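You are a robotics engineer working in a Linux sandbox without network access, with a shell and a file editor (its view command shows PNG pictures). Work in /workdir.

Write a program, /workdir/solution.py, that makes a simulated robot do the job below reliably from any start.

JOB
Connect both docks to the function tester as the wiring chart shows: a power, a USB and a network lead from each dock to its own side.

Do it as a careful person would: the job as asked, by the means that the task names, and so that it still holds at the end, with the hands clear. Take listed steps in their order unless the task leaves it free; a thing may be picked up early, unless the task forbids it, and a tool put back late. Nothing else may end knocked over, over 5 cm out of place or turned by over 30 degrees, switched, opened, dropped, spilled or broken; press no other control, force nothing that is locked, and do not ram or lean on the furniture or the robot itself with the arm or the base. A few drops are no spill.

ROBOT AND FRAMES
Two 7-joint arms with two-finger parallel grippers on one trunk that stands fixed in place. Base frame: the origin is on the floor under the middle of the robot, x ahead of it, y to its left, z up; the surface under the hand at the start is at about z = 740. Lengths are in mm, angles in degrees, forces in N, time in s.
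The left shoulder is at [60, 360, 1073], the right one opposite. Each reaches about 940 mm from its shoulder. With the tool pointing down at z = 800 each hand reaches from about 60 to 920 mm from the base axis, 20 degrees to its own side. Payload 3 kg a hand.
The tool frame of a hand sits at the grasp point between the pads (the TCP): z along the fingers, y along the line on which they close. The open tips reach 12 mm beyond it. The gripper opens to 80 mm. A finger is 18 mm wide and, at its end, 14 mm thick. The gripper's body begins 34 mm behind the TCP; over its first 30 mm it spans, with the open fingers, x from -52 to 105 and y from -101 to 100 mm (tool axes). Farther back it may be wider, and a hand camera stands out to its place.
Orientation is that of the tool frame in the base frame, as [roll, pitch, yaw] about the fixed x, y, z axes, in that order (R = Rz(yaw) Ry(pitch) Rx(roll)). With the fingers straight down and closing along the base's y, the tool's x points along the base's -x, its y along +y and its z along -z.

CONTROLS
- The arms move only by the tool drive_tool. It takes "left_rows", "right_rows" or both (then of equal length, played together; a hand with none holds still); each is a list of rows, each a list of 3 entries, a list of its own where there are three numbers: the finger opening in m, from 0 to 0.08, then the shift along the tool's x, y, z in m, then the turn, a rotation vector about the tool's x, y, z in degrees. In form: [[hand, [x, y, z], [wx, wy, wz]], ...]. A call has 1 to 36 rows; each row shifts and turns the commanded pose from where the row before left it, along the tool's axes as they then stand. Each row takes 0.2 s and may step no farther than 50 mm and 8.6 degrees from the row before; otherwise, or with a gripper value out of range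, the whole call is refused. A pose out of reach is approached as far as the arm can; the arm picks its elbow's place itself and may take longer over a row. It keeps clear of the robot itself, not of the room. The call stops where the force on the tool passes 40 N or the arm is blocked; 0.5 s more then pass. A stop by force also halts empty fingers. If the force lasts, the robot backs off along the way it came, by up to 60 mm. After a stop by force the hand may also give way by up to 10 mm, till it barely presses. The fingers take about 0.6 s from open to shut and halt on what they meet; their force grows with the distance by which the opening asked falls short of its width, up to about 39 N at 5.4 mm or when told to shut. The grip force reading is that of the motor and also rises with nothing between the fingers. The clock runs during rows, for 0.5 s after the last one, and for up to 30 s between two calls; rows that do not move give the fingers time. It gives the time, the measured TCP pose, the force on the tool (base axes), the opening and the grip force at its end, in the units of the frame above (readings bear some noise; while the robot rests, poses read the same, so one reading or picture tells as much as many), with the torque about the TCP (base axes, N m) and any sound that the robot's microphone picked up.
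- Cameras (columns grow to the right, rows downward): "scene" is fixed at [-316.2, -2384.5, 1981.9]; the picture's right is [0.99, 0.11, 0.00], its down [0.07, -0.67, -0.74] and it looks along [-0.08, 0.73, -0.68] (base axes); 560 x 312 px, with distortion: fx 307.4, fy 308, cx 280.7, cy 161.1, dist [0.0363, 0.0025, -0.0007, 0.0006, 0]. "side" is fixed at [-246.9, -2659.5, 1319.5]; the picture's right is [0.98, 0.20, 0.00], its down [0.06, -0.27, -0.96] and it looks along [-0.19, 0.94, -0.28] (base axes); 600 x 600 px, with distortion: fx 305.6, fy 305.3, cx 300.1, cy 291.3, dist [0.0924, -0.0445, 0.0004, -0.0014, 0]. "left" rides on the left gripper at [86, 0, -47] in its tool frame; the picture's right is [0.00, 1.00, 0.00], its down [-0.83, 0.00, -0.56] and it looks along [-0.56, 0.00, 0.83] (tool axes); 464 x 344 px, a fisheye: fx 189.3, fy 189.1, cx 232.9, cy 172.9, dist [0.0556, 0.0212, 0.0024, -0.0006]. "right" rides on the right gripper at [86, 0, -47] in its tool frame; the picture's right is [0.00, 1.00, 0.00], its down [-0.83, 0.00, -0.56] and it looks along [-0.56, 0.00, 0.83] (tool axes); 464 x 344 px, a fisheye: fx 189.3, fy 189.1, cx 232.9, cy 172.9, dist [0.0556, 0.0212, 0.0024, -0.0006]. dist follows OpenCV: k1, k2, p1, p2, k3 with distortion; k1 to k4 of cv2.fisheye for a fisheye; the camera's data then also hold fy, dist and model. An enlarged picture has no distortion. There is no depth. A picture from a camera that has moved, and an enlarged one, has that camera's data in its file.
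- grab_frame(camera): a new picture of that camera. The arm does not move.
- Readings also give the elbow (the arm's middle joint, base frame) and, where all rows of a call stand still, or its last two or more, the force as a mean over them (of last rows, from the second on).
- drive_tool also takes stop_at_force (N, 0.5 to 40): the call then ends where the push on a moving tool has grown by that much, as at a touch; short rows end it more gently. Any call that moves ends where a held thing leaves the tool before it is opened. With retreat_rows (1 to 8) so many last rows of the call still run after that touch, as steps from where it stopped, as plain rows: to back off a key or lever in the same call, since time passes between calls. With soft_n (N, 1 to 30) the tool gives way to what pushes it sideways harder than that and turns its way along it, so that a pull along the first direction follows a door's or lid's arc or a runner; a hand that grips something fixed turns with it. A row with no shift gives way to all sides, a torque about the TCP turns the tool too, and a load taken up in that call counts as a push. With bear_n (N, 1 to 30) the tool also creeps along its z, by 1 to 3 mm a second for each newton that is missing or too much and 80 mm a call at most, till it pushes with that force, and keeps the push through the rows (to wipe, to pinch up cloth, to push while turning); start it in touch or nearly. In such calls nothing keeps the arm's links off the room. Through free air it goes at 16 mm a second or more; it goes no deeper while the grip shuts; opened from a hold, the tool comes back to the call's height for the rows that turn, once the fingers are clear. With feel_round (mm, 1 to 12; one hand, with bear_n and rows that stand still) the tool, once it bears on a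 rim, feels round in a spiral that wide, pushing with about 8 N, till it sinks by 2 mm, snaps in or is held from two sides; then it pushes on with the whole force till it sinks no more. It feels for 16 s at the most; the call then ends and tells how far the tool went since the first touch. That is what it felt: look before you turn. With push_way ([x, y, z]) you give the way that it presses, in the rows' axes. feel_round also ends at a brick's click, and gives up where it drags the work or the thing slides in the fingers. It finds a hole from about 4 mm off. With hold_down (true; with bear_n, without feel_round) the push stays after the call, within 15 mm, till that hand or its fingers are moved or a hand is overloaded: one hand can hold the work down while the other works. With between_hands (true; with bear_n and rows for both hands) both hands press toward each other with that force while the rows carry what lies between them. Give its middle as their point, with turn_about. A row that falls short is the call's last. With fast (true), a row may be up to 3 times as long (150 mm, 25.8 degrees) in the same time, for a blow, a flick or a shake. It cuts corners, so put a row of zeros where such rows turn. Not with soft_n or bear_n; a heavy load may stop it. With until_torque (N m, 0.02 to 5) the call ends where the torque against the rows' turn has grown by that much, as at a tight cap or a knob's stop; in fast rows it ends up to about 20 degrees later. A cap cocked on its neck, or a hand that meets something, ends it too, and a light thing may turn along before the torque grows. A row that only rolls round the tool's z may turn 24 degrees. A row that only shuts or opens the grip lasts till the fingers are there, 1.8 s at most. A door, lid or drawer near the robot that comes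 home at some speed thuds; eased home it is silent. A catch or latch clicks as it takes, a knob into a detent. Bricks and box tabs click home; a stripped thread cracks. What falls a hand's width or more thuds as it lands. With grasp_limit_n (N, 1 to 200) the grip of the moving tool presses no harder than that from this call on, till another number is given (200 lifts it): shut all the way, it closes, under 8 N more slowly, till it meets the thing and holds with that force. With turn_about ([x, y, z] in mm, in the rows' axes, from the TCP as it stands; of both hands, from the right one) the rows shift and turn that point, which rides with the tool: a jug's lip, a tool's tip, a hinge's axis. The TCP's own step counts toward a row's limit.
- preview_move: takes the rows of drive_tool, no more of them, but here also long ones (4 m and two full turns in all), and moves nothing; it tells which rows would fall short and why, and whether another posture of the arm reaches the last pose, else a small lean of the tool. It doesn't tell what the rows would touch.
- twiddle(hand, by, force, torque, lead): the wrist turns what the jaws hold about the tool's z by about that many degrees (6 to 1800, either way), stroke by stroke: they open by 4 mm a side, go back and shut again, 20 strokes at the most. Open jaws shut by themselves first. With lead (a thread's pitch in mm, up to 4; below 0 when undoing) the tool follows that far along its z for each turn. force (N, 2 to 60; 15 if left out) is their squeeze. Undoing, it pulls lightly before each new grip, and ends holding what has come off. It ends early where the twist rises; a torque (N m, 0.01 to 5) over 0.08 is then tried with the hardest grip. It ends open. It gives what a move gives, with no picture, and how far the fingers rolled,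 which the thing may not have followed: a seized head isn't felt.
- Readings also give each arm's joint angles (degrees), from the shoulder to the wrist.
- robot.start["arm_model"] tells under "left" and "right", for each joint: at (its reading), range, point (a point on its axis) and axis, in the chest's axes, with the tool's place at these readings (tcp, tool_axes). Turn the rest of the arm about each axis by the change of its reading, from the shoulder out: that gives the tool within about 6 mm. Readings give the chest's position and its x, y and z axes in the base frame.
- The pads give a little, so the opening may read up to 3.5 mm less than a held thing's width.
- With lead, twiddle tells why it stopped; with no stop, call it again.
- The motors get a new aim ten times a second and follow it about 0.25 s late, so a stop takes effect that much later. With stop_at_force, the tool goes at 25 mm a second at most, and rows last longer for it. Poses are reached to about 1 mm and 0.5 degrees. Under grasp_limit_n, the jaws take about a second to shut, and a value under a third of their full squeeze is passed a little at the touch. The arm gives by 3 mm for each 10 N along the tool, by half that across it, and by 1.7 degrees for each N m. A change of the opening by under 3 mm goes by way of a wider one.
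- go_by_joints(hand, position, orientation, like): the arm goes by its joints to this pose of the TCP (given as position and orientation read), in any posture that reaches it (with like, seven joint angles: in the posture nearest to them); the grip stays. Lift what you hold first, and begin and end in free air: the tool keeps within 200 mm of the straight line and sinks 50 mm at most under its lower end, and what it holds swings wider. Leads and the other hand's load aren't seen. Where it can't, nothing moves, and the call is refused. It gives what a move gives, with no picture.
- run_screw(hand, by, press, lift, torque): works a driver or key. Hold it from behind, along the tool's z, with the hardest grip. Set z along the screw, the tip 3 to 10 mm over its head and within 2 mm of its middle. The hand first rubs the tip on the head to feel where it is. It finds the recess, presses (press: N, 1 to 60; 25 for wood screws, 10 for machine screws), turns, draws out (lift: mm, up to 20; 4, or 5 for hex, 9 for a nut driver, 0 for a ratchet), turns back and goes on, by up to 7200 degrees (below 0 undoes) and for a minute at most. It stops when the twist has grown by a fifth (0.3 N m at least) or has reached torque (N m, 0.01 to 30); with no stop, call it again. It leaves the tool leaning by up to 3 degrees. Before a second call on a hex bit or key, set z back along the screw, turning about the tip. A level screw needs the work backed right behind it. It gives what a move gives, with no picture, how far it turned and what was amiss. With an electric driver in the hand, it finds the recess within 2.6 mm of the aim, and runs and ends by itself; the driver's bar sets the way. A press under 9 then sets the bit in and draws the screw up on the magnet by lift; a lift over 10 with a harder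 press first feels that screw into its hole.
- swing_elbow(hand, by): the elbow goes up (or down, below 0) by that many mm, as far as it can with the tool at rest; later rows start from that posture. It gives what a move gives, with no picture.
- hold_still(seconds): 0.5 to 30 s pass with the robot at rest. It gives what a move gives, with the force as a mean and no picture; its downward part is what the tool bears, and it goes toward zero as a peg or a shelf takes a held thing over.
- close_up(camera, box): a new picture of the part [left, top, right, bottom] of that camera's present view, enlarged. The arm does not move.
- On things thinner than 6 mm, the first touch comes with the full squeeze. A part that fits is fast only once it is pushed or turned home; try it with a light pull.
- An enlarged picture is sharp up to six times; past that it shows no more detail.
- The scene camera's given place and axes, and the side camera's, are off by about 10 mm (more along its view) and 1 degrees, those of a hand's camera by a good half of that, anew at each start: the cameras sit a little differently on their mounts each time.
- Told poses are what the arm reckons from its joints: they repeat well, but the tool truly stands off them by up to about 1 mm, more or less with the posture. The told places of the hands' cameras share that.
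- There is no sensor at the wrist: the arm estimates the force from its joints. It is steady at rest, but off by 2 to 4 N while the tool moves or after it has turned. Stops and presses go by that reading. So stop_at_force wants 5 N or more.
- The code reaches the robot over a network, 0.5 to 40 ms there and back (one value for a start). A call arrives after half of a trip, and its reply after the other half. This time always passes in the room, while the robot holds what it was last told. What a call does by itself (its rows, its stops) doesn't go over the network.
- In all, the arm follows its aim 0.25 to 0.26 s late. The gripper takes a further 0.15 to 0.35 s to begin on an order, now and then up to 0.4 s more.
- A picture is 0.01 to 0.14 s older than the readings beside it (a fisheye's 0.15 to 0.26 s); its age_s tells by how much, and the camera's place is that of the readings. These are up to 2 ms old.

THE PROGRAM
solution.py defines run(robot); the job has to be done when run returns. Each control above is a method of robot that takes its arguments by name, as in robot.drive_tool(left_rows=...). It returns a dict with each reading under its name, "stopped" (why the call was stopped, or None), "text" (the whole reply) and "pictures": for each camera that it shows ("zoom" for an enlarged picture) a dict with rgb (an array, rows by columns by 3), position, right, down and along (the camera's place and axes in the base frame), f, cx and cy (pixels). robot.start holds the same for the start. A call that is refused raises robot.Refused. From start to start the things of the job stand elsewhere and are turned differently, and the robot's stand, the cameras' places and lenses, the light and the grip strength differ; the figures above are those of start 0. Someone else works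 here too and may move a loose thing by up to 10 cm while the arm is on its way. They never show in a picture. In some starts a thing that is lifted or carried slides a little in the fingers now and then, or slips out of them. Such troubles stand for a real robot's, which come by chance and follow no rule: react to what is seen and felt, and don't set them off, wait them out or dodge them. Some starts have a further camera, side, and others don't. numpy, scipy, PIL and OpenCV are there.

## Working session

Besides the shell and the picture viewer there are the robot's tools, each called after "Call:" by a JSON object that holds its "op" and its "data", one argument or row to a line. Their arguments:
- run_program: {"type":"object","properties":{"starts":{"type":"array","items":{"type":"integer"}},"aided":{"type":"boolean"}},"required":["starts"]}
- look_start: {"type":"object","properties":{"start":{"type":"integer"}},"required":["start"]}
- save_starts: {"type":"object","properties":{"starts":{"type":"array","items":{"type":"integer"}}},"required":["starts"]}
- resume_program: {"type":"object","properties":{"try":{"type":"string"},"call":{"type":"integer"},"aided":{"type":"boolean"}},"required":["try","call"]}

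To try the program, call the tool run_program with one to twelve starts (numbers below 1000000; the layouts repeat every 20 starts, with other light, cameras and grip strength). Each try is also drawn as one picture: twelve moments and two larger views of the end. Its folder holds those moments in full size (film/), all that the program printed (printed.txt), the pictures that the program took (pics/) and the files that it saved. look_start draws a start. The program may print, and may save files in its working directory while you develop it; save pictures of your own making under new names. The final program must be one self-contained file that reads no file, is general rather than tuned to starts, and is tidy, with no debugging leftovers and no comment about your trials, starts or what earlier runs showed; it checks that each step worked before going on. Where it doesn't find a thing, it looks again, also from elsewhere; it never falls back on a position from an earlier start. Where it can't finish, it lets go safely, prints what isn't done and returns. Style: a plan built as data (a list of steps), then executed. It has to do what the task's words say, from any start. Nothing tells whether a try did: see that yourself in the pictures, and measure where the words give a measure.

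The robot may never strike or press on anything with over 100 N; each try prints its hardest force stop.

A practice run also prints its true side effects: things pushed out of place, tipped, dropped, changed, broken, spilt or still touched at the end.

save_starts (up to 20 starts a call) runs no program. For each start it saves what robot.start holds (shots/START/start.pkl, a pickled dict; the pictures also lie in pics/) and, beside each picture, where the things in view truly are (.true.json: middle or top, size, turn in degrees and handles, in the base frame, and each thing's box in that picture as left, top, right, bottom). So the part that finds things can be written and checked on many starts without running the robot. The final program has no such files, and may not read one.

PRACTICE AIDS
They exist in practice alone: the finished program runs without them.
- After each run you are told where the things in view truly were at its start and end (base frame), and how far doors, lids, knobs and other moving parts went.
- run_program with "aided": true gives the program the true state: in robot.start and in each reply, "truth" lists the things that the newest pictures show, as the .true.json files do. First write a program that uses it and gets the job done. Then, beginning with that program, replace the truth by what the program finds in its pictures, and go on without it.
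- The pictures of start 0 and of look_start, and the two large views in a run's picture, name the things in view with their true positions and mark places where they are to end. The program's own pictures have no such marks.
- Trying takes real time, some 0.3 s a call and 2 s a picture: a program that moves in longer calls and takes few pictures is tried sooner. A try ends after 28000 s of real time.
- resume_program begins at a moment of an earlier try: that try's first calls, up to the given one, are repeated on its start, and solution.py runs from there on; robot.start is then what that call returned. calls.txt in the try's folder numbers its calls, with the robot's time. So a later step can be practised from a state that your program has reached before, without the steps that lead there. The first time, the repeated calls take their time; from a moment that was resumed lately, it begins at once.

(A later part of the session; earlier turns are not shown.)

```bash
cd /workdir && cat src/p2.py src/p3.py src/dbg.py
```

```text
# ---------------------------------------------------------------- pictures

class View:
    """A picture with its camera; mount is the measured shift and turn of the camera on its bracket."""

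    def __init__(self, picture, mount):
        self.picture = picture
        self.rgb = picture["rgb"].astype(np.float32)
        self.remount(mount)

    def remount(self, mount):
        axes = np.stack([self.picture[name] for name in ("right", "down", "along")], 1)
        self.origin = self.picture["position"] + axes @ mount[:3]
        self.axes = axes @ cv2.Rodrigues(np.radians(mount[3:]))[0]

    def project(self, points):
        seen, lens = (np.asarray(points, float) - self.origin) @ self.axes, self.picture
        if lens.get("model") == "fisheye":
            radius = np.hypot(seen[..., 0], seen[..., 1]) + 1e-9
            angle = np.arctan2(radius, seen[..., 2])
            bent = angle * (1 + sum(k * angle ** (2 * n + 2) for n, k in enumerate(lens["dist"])))
            scale = np.where(angle < 1.15, bent, 9.0) / radius
        else:
            scale = 1 / np.maximum(seen[..., 2], 1e-3)
        return np.stack([lens["cx"] + lens["f"] * seen[..., 0] * scale,
                         lens["cy"] + lens.get("fy", lens["f"]) * seen[..., 1] * scale], -1)

    def sample(self, points, image=None):
        """The picture's values at a two-dimensional array of points; NaN outside of it."""
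        pixels = np.clip(self.project(points), -9, 9999).astype(np.float32)
        return cv2.remap(self.rgb if image is None else image, pixels[..., 0], pixels[..., 1],
                         cv2.INTER_LINEAR, borderValue=(np.nan,) * 3)

    def pixel_size(self, point):
        return np.linalg.norm(point - self.origin) / self.picture["f"]


def locate_panel(view):
    """A rough place of the panel, from the pattern of its red and yellow socket labels."""
    red, green, blue = np.moveaxis(cv2.GaussianBlur(view.rgb, (0, 0), 1.0), -1, 0)
    total = red + green + blue + 30
    labels = {"power": np.clip((red - np.maximum(green, blue)) / total, 0, 0.2),
              "network": np.clip((np.minimum(red, green) - blue) / total, 0, 0.2)}
    x, y = np.meshgrid(np.arange(450, 880, 3.0), np.arange(-250, 250, 3.0))
    grid = np.stack([x, y, np.full_like(x, BENCH_Z + SOCKET_HEIGHT)], -1)
    best, panel = 1.8, None
    for yaw in range(-12, 13):
        score = sum(np.nan_to_num(view.sample(grid + heading(yaw + 90) * (side * offset + rim), tint))
                    for name, tint in labels.items() for offset in KINDS[name].sockets
                    for side in (1, -1) for rim in (-8, 8))
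        if score.max() > best:
            best, panel = score.max(), Panel(*grid.reshape(-1, 3)[score.argmax()], yaw)
    if panel is None:
        raise Trouble("the sockets are not in view")
    return panel


def locate_hole(view, panel, offset, kind, reach):
    """The middle of an empty socket within reach of where the panel puts it, or None."""
    cell = 0.25

    def grid(margin):
        return np.meshgrid(np.arange(-11.5 - margin, 11.51 + margin, cell), np.arange(-10 - margin, 10.01 + margin, cell))

    y, z = grid(0)
    wide, high = kind.hole
    outside = np.hypot(y, z) - wide if wide == high else np.maximum(abs(y) - wide, abs(z) - high)
    pattern = np.clip(0.5 + outside / 0.8, 0, 1).astype(np.float32)
    y, z = grid(reach)
    patch = view.sample(panel.point(0.0, offset + y, z))[..., 0]
    if np.isnan(patch).mean() > 0.3:
        return None
    score = cv2.matchTemplate(np.nan_to_num(patch, nan=float(np.nanmean(patch))), pattern, cv2.TM_CCOEFF_NORMED)
    row, column = np.unravel_index(score.argmax(), score.shape)
    if score.max() < 0.75 or not (0 < row < len(score) - 1 and 0 < column < len(score) - 1):
        return None

    def peak(index, before, at, after):
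        return (index + 0.5 * (before - after) / (before - 2 * at + after)) * cell - reach

    return panel.point(0.0, offset + peak(column, *score[row, column - 1:column + 2]),
                       peak(row, *score[row - 1:row + 2, column]))


def calibrate(views, panel, side):
    """Fits the camera's mount and the panel's place to the sockets of one side, seen from many ways."""
    sockets = [(side * offset, kind) for kind in KINDS.values() for offset in kind.sockets]
    fit = np.concatenate([np.zeros(6), panel.origin, [panel.yaw]])

    def apply(values):
        for view in views:
            view.remount(values[:6])
        return Panel(*values[6:])

    for reach in (11, 4, 2):
        panel = apply(fit)
        holes = [(view, offset, locate_hole(view, panel, offset, kind, reach))
                 for view in views for offset, kind in sockets]
        seen = [(view, offset, view.project(hole)) for view, offset, hole in holes if hole is not None]
        if len(seen) < 3 * len(sockets):
            raise Trouble("too few sockets were seen")

        def misfit(values):
            trial = apply(values)
            errors = [(view.project(trial.point(0.0, offset)) - pixel) * view.pixel_size(trial.origin)
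                      for view, offset, pixel in seen]
            return np.concatenate(errors + [values[:3] / 50, values[3:6] / 5])

        result = least_squares(misfit, fit, loss="soft_l1", f_scale=0.3)
        fit = result.x
    note("calibrated", len(seen), fit, round(np.std(result.fun[:-6]), 2))
    if np.median(abs(result.fun)) > 0.5:
        raise Trouble("the sockets do not fit the panel's layout")
    return fit[:6], Panel(*fit[6:])


# ---------------------------------------------------------------- leads and plugs in pictures

def mat_brightness(rgb):
    pixels = rgb.reshape(-1, 3)
    greens = pixels[pixels[:, 0] < 0.8 * pixels[:, 1], 1]
    if len(greens) < 200:
        raise Trouble("the mat is not in view")
    return np.median(greens)


def tints(rgb, sheen):
    """How surely each pixel has each lead's colour; rgb and sheen are in units of the mat's brightness."""
    red, green, blue = np.moveaxis(rgb, -1, 0)
    signs = {"power": (red - 1.5 * green + 0.5 * blue - 0.25) / 0.3,
             "network": (green - blue - 0.35) / 0.4,
             "USB": (np.minimum(red, blue) - 0.6 * sheen - 0.95) / 0.4}
    return {name: np.clip(0.5 + np.nan_to_num(sign, nan=-1.0), 0, 1).astype(np.float32)
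            for name, sign in signs.items()}


def patch(middle, yaw, along, across):
    """A level grid of points round a middle, turned by yaw."""
    along, across = np.meshgrid(along, across)
    return middle + np.stack([along, across, 0 * along], -1) @ turn("z", yaw).T


class Chart:
    """The mat as one picture shows it, redrawn from straight above with one cell to the mm."""

    def __init__(self, panel, view, middle, reach):
        self.panel, self.view = panel, view
        x, y, _ = panel.local(middle)
        self.x, self.y = np.meshgrid(x + np.arange(-reach, reach), y + np.arange(-reach, reach), indexing="ij")
        self.points = panel.point(self.x, self.y, 7 - SOCKET_HEIGHT)
        rgb = view.sample(self.points)
        eye = panel.local(view.origin)
        share = 70 / (eye[2] + SOCKET_HEIGHT)  # of the line of sight, where it is as high as the docks
        behind_dock = (self.x > 0) & (abs(self.y + share * (eye[1] - self.y)) < 283) & (self.x + share * (eye[0] - self.x) > 0)
        self.seen = on_mat(self.x, self.y) & ~behind_dock & ~np.isnan(rgb[..., 0])
        self.brightness = mat_brightness(rgb[self.seen])
        rgb = rgb / self.brightness
        self.sheen = cv2.medianBlur(np.where(self.seen, 80 * rgb[..., 0], 45).clip(0, 255).astype(np.uint8), 61) / 80
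        self.tints = {name: tint * self.seen for name, tint in tints(rgb, self.sheen).items()}
        self.cables = np.max(list(self.tints.values()), axis=0)

    def at(self, layer, points):
        """A layer's values under a two-dimensional array of points."""
        cells = (self.panel.local(points)[..., :2] - (self.x[0, 0], self.y[0, 0])).astype(np.float32)
        return cv2.remap(np.asarray(layer, np.float32), cells[..., 1], cells[..., 0], cv2.INTER_LINEAR)

    def beside(self, layer, spot, yaw, inner, outer):
        """A layer's mean over two strips as wide as a finger, on either side of a spot."""
        across = np.linspace(inner, outer, 10)
        return self.at(layer, patch(spot, yaw, np.arange(-9, 14), np.r_[across, -across])).mean()

    def covered_by(self, plug, margin):
        """The cells under a plug's body and nose."""
        along, across, _ = np.moveaxis((self.points - plug.middle) @ turn("z", plug.yaw), -1, 0)
        length, width, _ = np.array(plug.kind.body) / 2 + margin
        return (along > -length) & (along < length + plug.kind.nose[0]) & (abs(across) < width)

    def is_taken(self, lane, kind):
        """Tells whether a lead of another kind lies in a lane."""
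        inside = lane.contains(self.x, self.y)
        return sum((tint[inside] > 0.6).sum() for name, tint in self.tints.items() if name != kind.name) > 250

    def plugs(self, kind, seated):
        """The loose plugs of one kind, best first; seated gives points on those in sockets."""
        tint = self.tints[kind.name]
        spots = self.points[cv2.blur(tint, (7, 7)) > 0.75][:30000]
        for point in seated:
            ray = point - self.view.origin
            shadow = point + ray * (self.points[0, 0, 2] - point[2]) / ray[2]
            spots = spots[np.linalg.norm(spots - shadow, axis=1) > 16]
        if not len(spots):
            return []
        spots[:, 2] = self.panel.mat_z + kind.body[2] / 2
        length, width, _ = np.array(kind.body) / 2
        grid = patch(np.zeros(3), 0, np.arange(-36, 36.1, 1.5), np.arange(-15, 15.1, 1.5))
        along, side = grid[..., 0], abs(grid[..., 1])
        parts = ((1.0, (abs(along) < length - 1) & (side < width - 1)),
                 (0.4, (along < -length) & (side < 1)),
                 (-0.4, (abs(along) < length) & (side > width + 2) & (side < width + 6)),
                 (-0.3, (along < -length - 2) & (along > -length - 12) & (side > 5) & (side < width + 4)),
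                 (-0.2, (along > length + 2) & (along < length + 8) & (side < width)),
                 (-0.3, (along > length + kind.nose[0] + 2) & (side < 5)))
        weights = sum(weight * part / part.sum() for weight, part in parts)
        grid, weights, yaws = grid[weights != 0], weights[weights != 0], np.arange(-180.0, 180.0, 6.0)
        scores = np.array([self.at(tint, spots[:, None] + grid @ turn("z", yaw).T) @ weights for yaw in yaws])
        found = []
        while scores.max() > 0.8:
            which, spot = np.unravel_index(scores.argmax(), scores.shape)
            found.append(self.traced(Plug(kind, spots[spot], yaws[which], scores.max())))
            offsets = abs((spots - spots[spot]) @ turn("z", yaws[which]))
            scores[:, (offsets[:, 0] < 28) & (offsets[:, 1] < 11)] = 0
        return found

    def traced(self, plug):
        """The plug with the course of its cable, which is followed under other cables too."""
        own = self.tints[plug.kind.name]
        guide = np.maximum(own, 0.4 * self.cables)
        point, yaw, course = plug.middle - (plug.kind.body[0] / 2 + 4) * heading(plug.yaw), plug.yaw, []
        bends = np.arange(-24, 25, 3)
        while len(course) < 50:
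            ways = np.array([heading(yaw + bend) for bend in bends])
            ahead = self.at(guide, point - ways[:, None] * np.arange(2, 15)[:, None]).mean(1) - (bends / 90) ** 2
            if ahead.max() < 0.25 or (len(course) > 8 and max(link.shown for link in course[-8:]) < 0.5):
                break
            yaw += np.average(bends, weights=ahead > 0.93 * ahead.max())
            point = point - LINK * heading(yaw)
            across = self.at(own, patch(point, yaw, np.arange(-2.5, 2.6, 0.5), np.arange(-3.5, 3.6, 0.5)))
            course.append(Link(point, yaw, across.sum(0).min() * 0.5 / CABLE))
        while course and course[-1].shown < 0.5:
            course.pop()
        return plug._replace(course=course)


def lies_over(plug, other):
    """Tells whether a plug or its cable passes over another plug or its cable."""
    courses = [[Link(one.middle + ahead * heading(one.yaw), one.yaw, HIDDEN) for ahead in (20, 0)] + list(one.course)
               for one in (plug, other)]
    first, second = (np.array([complex(*link.point[:2]) for link in course]) for course in courses)
    one, two, gap = np.diff(first)[:, None], np.diff(second), second[:-1] - first[:-1, None]
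    skew = (one.conj() * two).imag + 1e-9
    shares = (gap.conj() * two).imag / skew, (gap.conj() * one).imag / skew
    for places in np.argwhere(np.all([(share >= 0) & (share < 1) for share in shares], axis=0)):
        mine, theirs = (min(link.shown for link in course[max(place - 2, 0):place + 4])
                        for course, place in zip(courses, places))
        if theirs < mine:
            return True
    return False


def outside(view, points, pixels):
    """How far the pixels lie outside the outline of a convex solid, in mm at the solid."""
    image = view.project(points)
    hull = image[cv2.convexHull(image.astype(np.float32), returnPoints=False)[:, 0]]
    edges = np.roll(hull, -1, axis=0) - hull
    normals = edges[:, ::-1] * (1, -1) / (np.linalg.norm(edges, axis=1, keepdims=True) + 1e-9)
    return (pixels @ normals.T - (hull * normals).sum(1)).max(-1) * view.pixel_size(points.mean(0))


def fit_plug(chart, plug, alike):
    """Fits the outline of a lying plug to the picture behind a chart; alike are other plugs of its colour."""
    kind, view, rounding = plug.kind, chart.view, 1.5
    length, width, height = kind.body
    body = corners((rounding - length / 2, length / 2 - rounding), width - 2 * rounding, height - 2 * rounding)
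    boot = np.vstack([corners([-length / 2], 3.4, 3.4), corners([-length / 2 - 9], 1.6, 1.6)])
    nose = corners((length / 2 + 2, length / 2 + kind.nose[0]), *kind.nose[1:])
    cable = corners((-length / 2 - 10, -length / 2 - 25), 5, 5)
    grid = patch(plug.middle, plug.yaw, np.arange(-28, 28, 0.4), np.arange(-22, 22, 0.4))
    colours = tints(view.sample(grid) / chart.brightness, chart.at(chart.sheen, grid))
    pixels, tint = view.project(grid).reshape(-1, 2), colours.pop(kind.name).ravel()
    hidden = sum(colours.values()).ravel() > 0.3
    for other in alike:
        hidden |= chart.at(chart.covered_by(other, 2.0), grid).ravel() > 0.5

    def distance(values, solid, pixels):
        return outside(view, plug.middle + (*values[:2], 0) + solid @ turn("z", plug.yaw + values[2]).T, pixels)

    values = np.zeros(4)
    for softness in (2.0, 0.6):
        used = ((abs(distance(values, body, pixels) - rounding) < 1 + 2.5 * softness) & ~hidden
                & (distance(values, nose, pixels) > 0) & (distance(values, cable, pixels) > 0))

        def misfit(values):
            gap = np.minimum(distance(values, body, pixels[used]), distance(values, boot, pixels[used]))
            drawn = 0.5 + 0.5 * np.tanh((rounding + values[3] - gap) / softness)
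            return np.concatenate([drawn - tint[used], values * (0.2, 0.2, 0.1, 5)])

        result = least_squares(misfit, values, loss="soft_l1", f_scale=0.5, max_nfev=25)
        values = result.x
    return chart.traced(Plug(kind, plug.middle + (*values[:2], 0), plug.yaw + values[2], np.mean(abs(result.fun) < 0.5)))


def held_frame(pose):
    """The axes that a level plug has in the fingers."""
    return pose.rotation @ tool_axes(0, TILT).T


def measure_held(shots, kind, height):
    """The height of a held plug's tip above the TCP and its pitch, or None where its edges are not seen.

    The shots have different backgrounds, so only the plug's own edges are the same in all of them.
    """
    length, width, thickness = kind.body
    offsets = np.arange(-7, 7, 0.05)

    def edge(along, across, z):
        y, z = np.meshgrid(across, z + offsets)
        points = np.stack([np.full_like(y, HOLD_BACK + along), y, z], -1)
        profiles = []
        for view, pose in shots:
            rgb = cv2.GaussianBlur(view.sample(pose.position + points @ held_frame(pose).T), (0, 0), 1.5)
            ahead, behind = np.roll(rgb, -2, axis=0), np.roll(rgb, 2, axis=0)
            contrast = (ahead - behind) / (ahead + behind + 40).mean(-1, keepdims=True)
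            profiles.append(np.nan_to_num(np.linalg.norm(contrast.mean(1), axis=-1)) * (abs(offsets) < 6.8))
        return np.minimum(np.median(profiles, axis=0), 4 * np.min(profiles, axis=0))

    front = edge(length / 2 - 1.3, np.arange(2.5 - width / 2, width / 2 - 2.5, 0.1), height + thickness / 2)
    if front.max() < 0.08:
        return None
    lift = offsets[front.argmax()]
    rear = np.minimum(*(edge(1 - length / 2, side * np.arange(3.2, width / 2 - 1.2, 0.1), height + lift - thickness / 2)
                        for side in (1, -1)))
    weighted = rear / (1 + (offsets / 3) ** 2)
    slope = -offsets[weighted.argmax()] / (length - 2.3) if rear[weighted.argmax()] > 0.05 else 0.0
    note("  held: lift %.1f (%.2f) pitch %.1f (%.2f)" % (lift, front.max(), np.degrees(slope), rear[weighted.argmax()]))
    return height + lift + slope * (1.3 + kind.nose[0]), np.degrees(np.arctan(slope))


def seating_gap(view, panel, kind, offset):
    """How far a plug stands out from its seat, seen from above; None where no plug shows there."""
    length, width, height = kind.body
    cell, start = 0.25, 8.0
    y, x = np.meshgrid(np.arange(-width / 2 - 3, width / 2 + 3, cell), -np.arange(start, length + 16, cell))
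    colours = tints(view.sample(panel.point(x, offset + y, height / 2 - 0.5)) / mat_brightness(view.rgb), 0.6)
    on_body = colours.pop(kind.name).sum(1) * cell > (width + 7) / 2
    crossed = sum(colours.values()).sum(1) * cell > 2
    tally = np.cumsum(np.where(on_body, cell, -cell * ~crossed))
    return start + cell * (tally.argmax() + 1) - length if tally.max() > 6 else None


import builtins
np.set_printoptions(precision=2, suppress=True, linewidth=200)
LOG = open('log.txt', 'w'); CALLS = [0]
def note(*a): builtins.print(*a, file=LOG, flush=True)
def print(*a): builtins.print(CALLS[0], *a); note('!!', CALLS[0], *a)
def note_job(job):
    robot = job.arms['left'].robot
    def wrap(name):
        f = getattr(robot, name)
        def g(**k):
            CALLS[0] += 1
            if CALLS[0] > 2300: raise SystemExit('too long')
            r = f(**k)
            if name == 'close_up': note('    pic', CALLS[0])
            return r
        setattr(robot, name, g)
    for name in ('drive_tool', 'go_by_joints', 'hold_still', 'close_up', 'grab_frame'): wrap(name)
def note_reply(arm, r):
    ex = [l[:130] for l in r['text'].split('\n') if not l.startswith(('left_','right_','clock','chest','left joints','right joints','stopped','heard: snap','the left tool went','the right tool went','stops so far'))]
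    st = r['stopped'] or ''
    if ex or (st and 'as much as was asked' not in st and 'it sank' not in st): note('   *', CALLS[0], arm.hand[0], arm.pose.position, 'F', arm.force, 'w', arm.width, st[:75], ex or '')
def brief(panel, plugs): return ' '.join('(%.0f,%.0f %.0f° %.2f)' % (*panel.local(p.middle)[:2], wrapped(p.yaw), p.score) for p in plugs)
```

```bash
cd /workdir && sed -n 1,420p src/p4.py
```

```text
# ---------------------------------------------------------------- leads on the mat

class Lead:
    """One side's lead of one kind, with its sockets and its loose plugs as they were last seen."""

    def __init__(self, hand, kind):
        self.hand, self.kind, self.side = hand, kind, SIDES[hand]
        self.sockets = [self.side * y for y in kind.sockets]
        self.empty = list(self.sockets)
        self.plugs = []    # one for each empty socket; one that was not seen scores 0
        self.berth = None  # the lane in which it waits to be connected
        self.failed = []   # grasps that have led nowhere
        self.handled = 0   # how often it was reached for

    def __str__(self):
        return "%s %s lead" % (self.hand, self.kind.name)

    def unseen_plug(self, panel, y, x=-80):
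        return Plug(self.kind, panel.point(x, y, self.kind.body[2] / 2 - SOCKET_HEIGHT), panel.yaw, 0.0)

    def covers(self, panel, plug):
        """How far a plug, with room for the fingers at its sides, reaches under the arc of this lead."""
        room = np.vstack([corners((-14, 6), 48, 0), (24, 0, 0)]) @ turn("z", plug.yaw).T
        x, y, _ = np.moveaxis(panel.local(plug.middle[..., None, :] + room), -1, 0)
        depth, across, half = x + self.kind.sag, abs(y - np.mean(self.sockets)), np.ptp(self.sockets) / 2
        slope = (half - 25) / (self.kind.sag - 65)
        return np.min([depth, half - across, (25 + slope * depth - across) / np.hypot(1, slope)], axis=0).max(-1)

    def misses(self, pose, opening):
        """How much a grasp has in common with those that have led nowhere."""
        gaps = [(np.linalg.norm(pose.position - old.pose.position), np.linalg.norm(pose.rotation - old.pose.rotation),
                 abs(opening - old.opening)) for old in self.failed]
        return sum(0.5 * (shift < 6) * (1 + (spread < 2)) + 0.5 * (shift < 40 and spin < 0.2)
                   for shift, spin, spread in gaps)

    def front(self):
        return np.mean([plug.middle for plug in self.plugs], axis=0)

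    def stands_upright(self):
        """Tells whether the bend stands on edge, so that from above both halves of the cable run together there."""
        links = list(zip(*(plug.course[21:27] for plug in self.plugs)))
        return len(links) > 1 and all(np.linalg.norm(one.point - other.point) < 30 for one, other in links)

    def lies_on(self, other):
        return any(lies_over(mine, theirs) for mine in self.plugs for theirs in other.plugs)

    def blocks(self, panel, lane):
        x, y, _ = panel.local(np.vstack([outline(plug) for plug in self.plugs])).T
        return lane.contains(x, y).any()


def crowding(first, second):
    """How much two plugs, each with the cable behind it, are in the way of gripping each other."""
    total = 0.0
    for one, other in ((first, second), (second, first)):
        along, across, _ = np.moveaxis((other.middle - one.middle) @ turn("z", one.yaw), -1, 0)
        total = total + np.maximum(0, 40 - np.hypot(along - np.clip(along, -130, 25), across))
    return total


def outline(plug):
    """Points along a plug and its traced cable."""
    return np.array([plug.middle + 18 * heading(plug.yaw), plug.middle] + [link.point for link in plug.course])


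def pair_misfit(first, second):
    """How unlike two plugs look to the ends of one lead, whose traced halves meet or leave the mat side by side."""
    return apart(first, second) / 4 + min(np.linalg.norm(outline(one) - outline(other)[-1], axis=1).min()
                                          for one, other in ((first, second), (second, first)))


def apart(first, second):
    return np.linalg.norm((first.middle - second.middle)[:2])


def merged(plugs):
    """The best sighting of each plug."""
    kept = []
    for plug in sorted(plugs, key=lambda plug: -min(plug.score, 1.3) - len(plug.course) / 500):
        if all(other.kind is not plug.kind or apart(plug, other) > 16 for other in kept):
            kept.append(plug)
    return kept


def matched(known, ranges, seen):
    """For each known plug the sighting within its range that fits it best, or None."""
    costs = np.ones((len(known), len(seen) + len(known)))
    for (row, old), (column, new) in product(enumerate(known), enumerate(seen)):
        ruled_out = old.kind is not new.kind or apart(old, new) > ranges[row]
        costs[row, column] = apart(old, new) / 500 + 3 * max(0, 1.15 - new.score) + 9 * ruled_out
    return [seen[column] if column < len(seen) else None for column in linear_sum_assignment(costs)[1]]


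# ---------------------------------------------------------------- the job

# Views of the sockets for calibration: y aimed at, half width shown, distance, yaw, elevation, tilt, roll.
SURVEY_VIEWS = ((140, 135, 260, 0, 38, 15, 0), (140, 135, 220, 25, 35, 15, 0), (140, 135, 220, -25, 35, 15, 0),
                (140, 135, 220, 0, 35, 15, 20), (140, 135, 220, 0, 35, 15, -20), (140, 135, 210, 0, 50, -10, 0),
                (70, 55, 170, 0, 28, 20, 0), (220, 55, 170, 0, 28, 20, 0))

# Places of the camera over an arm's own half of the mat (x, y, height); the first two cover most of it.
LOOKOUTS = ((-190, 60, 290), (-190, 280, 290), (-40, 340, 290), (-130, 170, 250), (-130, -60, 290), (-200, 380, 250))

# Lanes where a lead can wait while its berth is taken; beside the docks they reach further ahead.
SPARE_LANES = [Lane(x, y) for y in range(-375, 420, 20) for x in (-100, -50, 0) if abs(y) > 330 or x < -60]

# Tilts that the hand may have when it grips the middle of a cable.
LEANS = (0, 14, -14, 28, -28)


class Job:
    """The actions of the plan; each takes an arm and a lead, and raises Trouble where it fails."""

    def __init__(self, robot):
        self.arms = {hand: Arm(robot, hand) for hand in SIDES}
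        self.leads = [Lead(hand, kind) for hand in ("right", "left") for kind in KINDS.values()]
        self.panel = None
        self.active = None   # the arm that is at work; the other is parked
        self.sightings = []  # the loose plugs on the whole mat, while nothing has moved since they were seen

    def seated(self):
        return {y: lead.kind for lead in self.leads for y in lead.sockets if y not in lead.empty}

    def connected(self):
        return [lead for lead in self.leads if not lead.empty]

    # ------------------------------------------------------------ moving about

    def room(self, arm, pose, opening):
        """The gap between the hand at a pose and the fixtures or the seated plugs."""
        plugs = [((-kind.body[0] - 6, 0), (y - kind.body[1] / 2, y + kind.body[1] / 2), SOCKET_HEIGHT + kind.body[2] / 2)
                 for y, kind in self.seated().items()]
        return clearance(arm.panel, FIXTURES + plugs, pose, opening)

    def is_clear(self, arm, poses, opening, margin=1.0):
        way = [poses[0]] + [pose for leg in zip(poses, poses[1:]) for pose in waypoints(*leg, 12.0, 6.0)]
        return all(self.room(arm, pose, opening) > margin for pose in way)

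    def fly(self, arm, pose):
        """Takes the empty hand to a pose, above the height of the devices."""
        floor = (self.panel.mat_z if self.panel else BENCH_Z) + 150
        way = [shifted(end, (floor - end.position[2]) * UP) for end in (arm.aim, pose) if end.position[2] < floor - 5]
        arm.travel(*way, pose)

    def park(self, arm, _):
        middle = self.panel.origin[1] if self.panel else 0.0
        self.fly(arm, Pose(np.array([390.0, middle + 330 * arm.side, 1420.0]), tool_axes()))

    def take(self, hand):
        """The arm of one side, with the other one out of its way."""
        if self.active is not self.arms[hand]:
            self.park(next(arm for arm in self.arms.values() if arm.hand != hand), None)
            self.active = self.arms[hand]
        return self.active

    def look_from(self, arm, poses, points):
        """An enlarged picture of some points from the first of the poses that the arm reaches, or None."""
        for pose in poses:
            if arm.reaches(pose):
                self.fly(arm, pose)
                arm.settle()
                return arm.look_at(points)
        return None

    def down_at(self, spot, rotation):
        """The pose over a spot where the fingertips are just clear of the mat, by both arms' measure."""
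        mat_z = np.mean([arm.panel.mat_z for arm in self.arms.values()])
        return Pose(np.array([*spot[:2], mat_z + abs(rotation[2]) @ (9, 0, 12) + 0.7]), rotation)

    def lower(self, arm, spot):
        """Lets the fingertips down to the mat, or to just above whatever they meet."""
        goal = self.down_at(spot, arm.aim.rotation).position
        last_bit = [Pose(goal + height * UP, arm.aim.rotation) for height in (*np.arange(14.5, 2, -1.5), 1.6, 1, 0.5, 0, 0)]
        if arm.slide(goal + 16 * UP, step=5, stop_at_force=9) or arm.drive(last_bit, stop_at_force=6):
            arm.slide(np.array([*spot[:2], arm.pose.position[2] + 0.7]), rest=1)

    def let_go(self, arm):
        """Lays down whatever the hand holds and lifts the hand clear of the leads."""
        if not all(arm.panel for arm in self.arms.values()):
            return
        x, y, z = arm.panel.local(arm.pose.position)
        if arm.is_loaded() and z > TIP + 8 - SOCKET_HEIGHT:
            if x > -60 and abs(y) < 320:
                arm.slide(arm.panel.point(-60, y, z), step=5, stop_at_force=15)
            self.lower(arm, arm.aim.position)
        if arm.opening == 0:
            arm.grip(arm.width + 8 if arm.is_loaded() else 32.0)  # a cable may be caught above the pads
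        rise = arm.panel.mat_z + 100 - arm.aim.position[2]
        if rise > 0:
            arm.slide(arm.aim.position + rise * UP, step=8, stop_at_force=20)

    # ------------------------------------------------------------ looking

    def survey(self, arm, _):
        """Finds the sockets and measures how the arm's camera sits."""
        rough = self.panel or self.search_panel(arm)
        arm.chain.elbow_room = rough.origin[1] + WALL - 135 if arm.side > 0 else 520.0
        views = []
        for y, half, distance, yaw, elevation, tilt, roll in SURVEY_VIEWS:
            middle = rough.point(0, arm.side * y)
            pose = aimed(middle, distance, rough.yaw + arm.side * yaw, elevation, tilt, arm.side * roll)
            if arm.reaches(pose):
                arm.travel(pose)
                arm.settle()
                views.append(arm.look_at(middle + corners([0], 2 * half, 40) @ rough.axes.T))
        arm.mount, arm.panel = calibrate(views, rough, arm.side)
        self.panel = arm.panel
        arm.grip(30.0)

    def search_panel(self, arm):
        for x, y, z, tilt in ((420, 60, 960, 18), (460, 150, 980, 15), (400, 0, 1020, 12)):
            arm.travel(Pose(np.array([x, arm.side * y, z], float), tool_axes(0, tilt)))
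            arm.settle()
            try:
                return locate_panel(arm.look())
            except Trouble:
                continue
        raise Trouble("the sockets were not found")

    def overviews(self, arm, lookouts):
        """Yields a chart of what is in sight from one lookout after the other."""
        for x, y, height in lookouts:
            spot = arm.panel.point(x, arm.side * y, height)
            middle = arm.panel.point(x + 60, arm.side * y, -SOCKET_HEIGHT)
            view = self.look_from(arm, [aimed(spot, 0, arm.panel.yaw, 90, tilt) for tilt in (-8, -16)],
                                  middle + corners((-150, 150), 300, 0) @ arm.panel.axes.T)
            if view:
                yield Chart(arm.panel, view, middle, 220)

    def loose_plugs(self, chart):
        return [plug for kind in KINDS.values() for plug in chart.plugs(kind, [
            chart.panel.point(x, y) for y, other in self.seated().items() if other is kind for x in (-10, -30)])]

    def take_stock(self, arm, _):
        """Notes where the plugs lie on the arm's half of the mat."""
        for _, chart in zip(range(3), self.overviews(arm, LOOKOUTS)):
            self.sightings = merged(self.sightings + [plug for plug in self.loose_plugs(chart) if plug.score > 0.95])

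    def share_out(self):
        """Pairs the sighted plugs into leads and gives each side those nearer to it."""
        for kind in KINDS.values():
            plugs = [plug for plug in self.sightings if plug.kind is kind][:4]
            groups = min(([list(order[:2]), list(order[2:])] for order in permutations(plugs)),
                         key=lambda groups: sum(pair_misfit(*group) for group in groups if len(group) == 2))
            groups = [group for group in groups if group]
            for lead in [lead for lead in self.leads if lead.kind is kind]:
                outward = [lead.side * self.panel.local(group[0].middle)[1] for group in groups]
                mine = groups[np.argmax(outward)] if len(groups) == 2 or sum(outward) > 0 else []
                lead.plugs = (mine + [plug._replace(score=0.0, course=()) for plug in mine]
                              + [lead.unseen_plug(self.panel, y) for y in lead.sockets])[:2]
                note("stock", lead, brief(self.panel, lead.plugs))

    def ranked(self, lead):
        """The places of a lead's loose plugs in the panel's frame; it sorts them from right to left."""
        lead.plugs.sort(key=lambda plug: self.panel.local(plug.middle)[1])
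        return self.panel.local(np.array([plug.middle for plug in lead.plugs]))

    def look_round(self, arm, lead):
        """Looks over the mat till a lead's loose plugs are in sight, and notes where they lie; returns the last chart."""
        x, y, _ = self.ranked(lead).mean(0)
        slots = [(other, index) for other in self.leads for index in range(len(other.plugs))]
        known, seen = [other.plugs[index] for other, index in slots], []
        lookout = (np.clip(x - 90, -200, -110), np.clip(arm.side * y, 0, 320), 290)
        chart = None
        for chart in self.overviews(arm, (lookout,) + LOOKOUTS):
            seen = merged(seen + self.loose_plugs(chart))
            now = matched(known, [500 if other is lead else 130 for other, _ in slots], seen)
            for (other, index), old, new in zip(slots, known, now):
                if other is lead:
                    other.plugs[index] = new or old._replace(score=0.0)
                elif new and new.score > SURE:
                    other.plugs[index] = new
            if all(plug.score > SURE for plug in lead.plugs):
                break
        note("==", lead, lead.empty, brief(arm.panel, lead.plugs))
        if chart is None or not any(plug.score for plug in lead.plugs):
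            raise Trouble("no loose plug of the %s was found" % lead)
        return chart

    def examine(self, arm, lead, index):
        """Takes a close look at a plug from above; returns a chart of what lies round it."""
        plug = lead.plugs[index]
        middle = plug.middle - 30 * heading(plug.yaw)
        poses = [aimed(plug.middle, 225, arm.panel.yaw + arm.side * yaw, elevation, tilt) for yaw, elevation, tilt
                 in ((0, 82, -15), (0, 72, -5), (0, 88, -25), (0, 65, 5), (35, 65, 5), (60, 62, 12))]
        view = self.look_from(arm, poses, middle + corners((-80, 80), 160, 0))
        if view is None:
            raise Trouble("the plug lies out of reach")
        chart = Chart(arm.panel, view, middle, 110)
        alike = [other for other in self.loose_plugs(chart) if other.kind is plug.kind]
        same = min((other for other in alike if apart(plug, other) < 20),
                   key=lambda other: apart(plug, other) - 30 * other.score, default=None)
        if same is None:
            raise Trouble("the plug is no longer where it was")
        fitted = fit_plug(chart, same, [other for other in alike if other is not same and other.score > 0.95])
        lead.plugs[index] = fitted
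        return chart

    # ------------------------------------------------------------ picking up and laying down

    def hindrances(self, chart, plug, links):
        """Maps of what a finger lands on at what cost, and of the cables other than a plug's own links."""
        cables = chart.cables * ~chart.covered_by(plug, 2.0)
        under = 6 * cables + 60 * chart.covered_by(plug, 0.0)
        for other in self.loose_plugs(chart):
            if other.score > 1 and apart(plug, other) > 8:
                under += 60 * chart.covered_by(other, 1.0)
        reach = np.where(chart.tints[plug.kind.name] < chart.cables, 3.5, 6.0)
        for link in links:
            cables[np.linalg.norm((chart.points - link.point)[..., :2], axis=-1) < reach] *= link.shown < HIDDEN
        for y, kind in self.seated().items():  # near its socket a cable hangs in the air; a finger would unplug it
            hanging = chart.tints[kind.name] * cables * (np.hypot(chart.x + 30, chart.y - y) < 55)
            under += 200 * cv2.dilate(np.float32(hanging > 0.6), np.ones((5, 5)))
        return under, cables

    def best_grasp(self, arm, lead, chart, plug, for_plugging):
        """The reachable grasp with the least in the way of the fingers, or None."""
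        course, width = plug.course[:22], plug.kind.body[1]
        under, foreign = self.hindrances(chart, plug, plug.course[:24])
        holds = [(abs(back - HOLD_BACK) / 2, plug.middle - back * heading(plug.yaw), plug.yaw, width)
                 for back in (HOLD_BACK, HOLD_BACK + 3)]
        swings, tilts = (0, 8, 16, 24), (TILT,)
        if not for_plugging:
            misses = sum(1.5 for old in lead.failed if old.thickness != CABLE)
            holds = [(misses + extra, holds[0][1], plug.yaw + 180 * extra, width) for extra in (0, 1)]
            on_top = all(link.shown > HIDDEN for link in course)
            for number, (point, yaw, _) in list(enumerate(course))[2::2]:
                in_arc = any(arc.covers(self.panel, Plug(plug.kind, point, yaw, 0)) > 0 for arc in self.connected())
                holds += [(2 + number / 8 + in_arc, point, yaw, CABLE)] * (on_top or not in_arc)
            swings, tilts = (0, 12, 24, 36, 48, 60), (0, 20, -12, -24)
        grasps = []
        for (cost, spot, yaw, thickness), swing, slack in product(holds, np.union1d(swings, np.negative(swings)), (12, 8, 4.5)):
            opening = slack + (thickness + 18 * np.sin(np.radians(abs(swing)))) / np.cos(np.radians(swing))
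            gap, weight = (1, 80) if thickness == CABLE else (thickness / 2 + 2, 60 if self.seated() else 20)
            cost += (abs(swing) / 16 + (12 - slack) / 15
                     + chart.beside(under, spot, yaw + swing, opening / 2, opening / 2 + 16)
                     + chart.beside(foreign, spot, yaw + swing, gap, opening / 2) * weight)
            for tilt in tilts if opening < 75 else ():
                pose = self.down_at(spot, tool_axes(yaw + swing, tilt))
                grasps.append(Grasp(cost + abs(tilt - tilts[0]) / 20 + lead.misses(pose, opening), pose, opening, thickness))
        for grasp in sorted(grasps, key=lambda grasp: grasp.cost):
            above = shifted(grasp.pose, 55 * UP)
            if grasp.cost > (4 if for_plugging else 7 + lead.handled / 2):
                break
            if (self.room(arm, grasp.pose, grasp.opening) > 2.5
                    and self.is_clear(arm, [grasp.pose, above], grasp.opening, 2.5)
                    and self.is_clear(arm, [above, shifted(above, 80 * UP)], grasp.opening, 5)
                    and arm.reaches(grasp.pose, above)):
                return grasp
        return None

    def seize(self, arm, lead, grasp):
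        lead.failed.append(grasp)
        arm.grip(grasp.opening)
        self.fly(arm, shifted(grasp.pose, 55 * UP))
        self.lower(arm, grasp.pose.position)
        arm.grip(0.0)
        note("  grasp: cost %.1f open %.0f yaw %.0f z %.1f width %.1f" % (grasp.cost, grasp.opening, tool_yaw(grasp.pose.rotation), arm.pose.position[2] - grasp.pose.position[2], arm.width))
        if not arm.holds(grasp.thickness):
            raise Trouble("the fingers shut to %.1f mm instead of %.0f mm" % (arm.width, grasp.thickness))

    def pick_up(self, arm, lead, index, grasp):
        self.seize(arm, lead, grasp)
        plug = lead.plugs[index]
        swing = wrapped(2 * (tool_yaw(grasp.pose.rotation) - plug.yaw)) / 2  # the shutting jaws have turned it
        middle = grasp.pose.position + turn("z", swing) @ (plug.middle - grasp.pose.position)
        lead.plugs[index] = plug._replace(middle=middle, yaw=plug.yaw + swing)

    def carry(self, arm, goal):
        """Lifts what the hand holds and takes it to a pose, by a way that keeps the hand off the devices."""
        start = arm.aim
        for rise, retreat in ((55, 0), (85, 0), (55, 40), (85, 60), (130, 0), (130, 80)):
            lifted = shifted(start, max(self.down_at(*start).position[2] + rise - start.position[2], 0) * UP)
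            turned = Pose(lifted.position - retreat * arm.panel.inward, goal.rotation)
            over = shifted(goal, (lifted.position[2] - goal.position[2]) * UP)
            way = [lifted] + [turned] * (retreat > 0) + [over] * (rise > 100) + [goal]
            if self.is_clear(arm, way, arm.width, 9) and arm.reaches(*way):
                break
        else:
            raise Trouble("there is no clear way to carry the plug")
        if arm.slide(lifted.position, step=5, stop_at_force=10) and arm.is_loaded():
            raise Trouble("the lead is caught")
        if arm.is_loaded():
            arm.travel(*way[1:])
        if not arm.is_loaded():
            raise Trouble("the lead slipped from the fingers")

    def is_handy(self, arm, middle):
        """Tells whether a plug that lies there and points at the panel can be picked up for plugging in."""
        poses = (self.down_at(middle - 10 * arm.panel.inward, tool_axes(arm.panel.yaw + swing, TILT)) for swing in (0, 8))
        return any(self.room(arm, pose, 30) > 4 and arm.reaches(pose) for pose in poses)

    def places_near(self, lead, index, wish):
        """Yields open places where a plug can be picked up for plugging in, those nearest to a wished place first."""
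        arm, plug = self.arms[lead.hand], lead.plugs[index]
        askew = wrapped(plug.yaw - self.panel.yaw)
        x, y = (grid.ravel() for grid in np.meshgrid(wish[0] + np.arange(-120, 121, 8), wish[1] + np.arange(-96, 97, 8)))
        grid = Plug(plug.kind, self.panel.point(x, y, plug.middle[2] - self.panel.origin[2]),
                    plug.yaw - np.clip(askew, -80, 80), plug.score)
        costs = np.hypot(x - wish[0], y - wish[1]) / 20
        costs += sum(np.maximum(0, arc.covers(self.panel, grid) + 10) / 5 for arc in self.connected())
        costs += sum(crowding(grid, one) / 20 for other in self.leads for one in other.plugs if one is not plug)
        anchor = outline(plug)[:MIDDLE - 6][-1]  # a cable that is pushed toward it kinks
        costs += np.maximum(0, np.linalg.norm(plug.middle - anchor) - np.linalg.norm(grid.middle - anchor, axis=1) - 15) / 20
        allowed = (x > -215) & (x < -45)
        if len(lead.plugs) == 2:
            own, mate = self.panel.local(np.array([plug.middle, lead.plugs[1 - index].middle]))[:, 1]
            allowed &= (y - mate) * np.sign(own - mate) > 25
        for socket in set(lead.sockets) - set(lead.empty):
            allowed &= (np.hypot(x + 30, y - socket) < 250) & ((y - socket) * np.sign(lead.empty[0] - socket) > -20)
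        for middle in grid.middle[allowed][np.argsort(costs[allowed])]:
            if self.is_handy(arm, middle):
                yield grid._replace(middle=middle)

    def lay_down(self, arm, lead, index, grasp, places):
        """Lays a held plug down at the first of the places that the hand can get to."""
        plug = lead.plugs[index]
        for place in places:
            spin = turn("z", place.yaw - plug.yaw)
```

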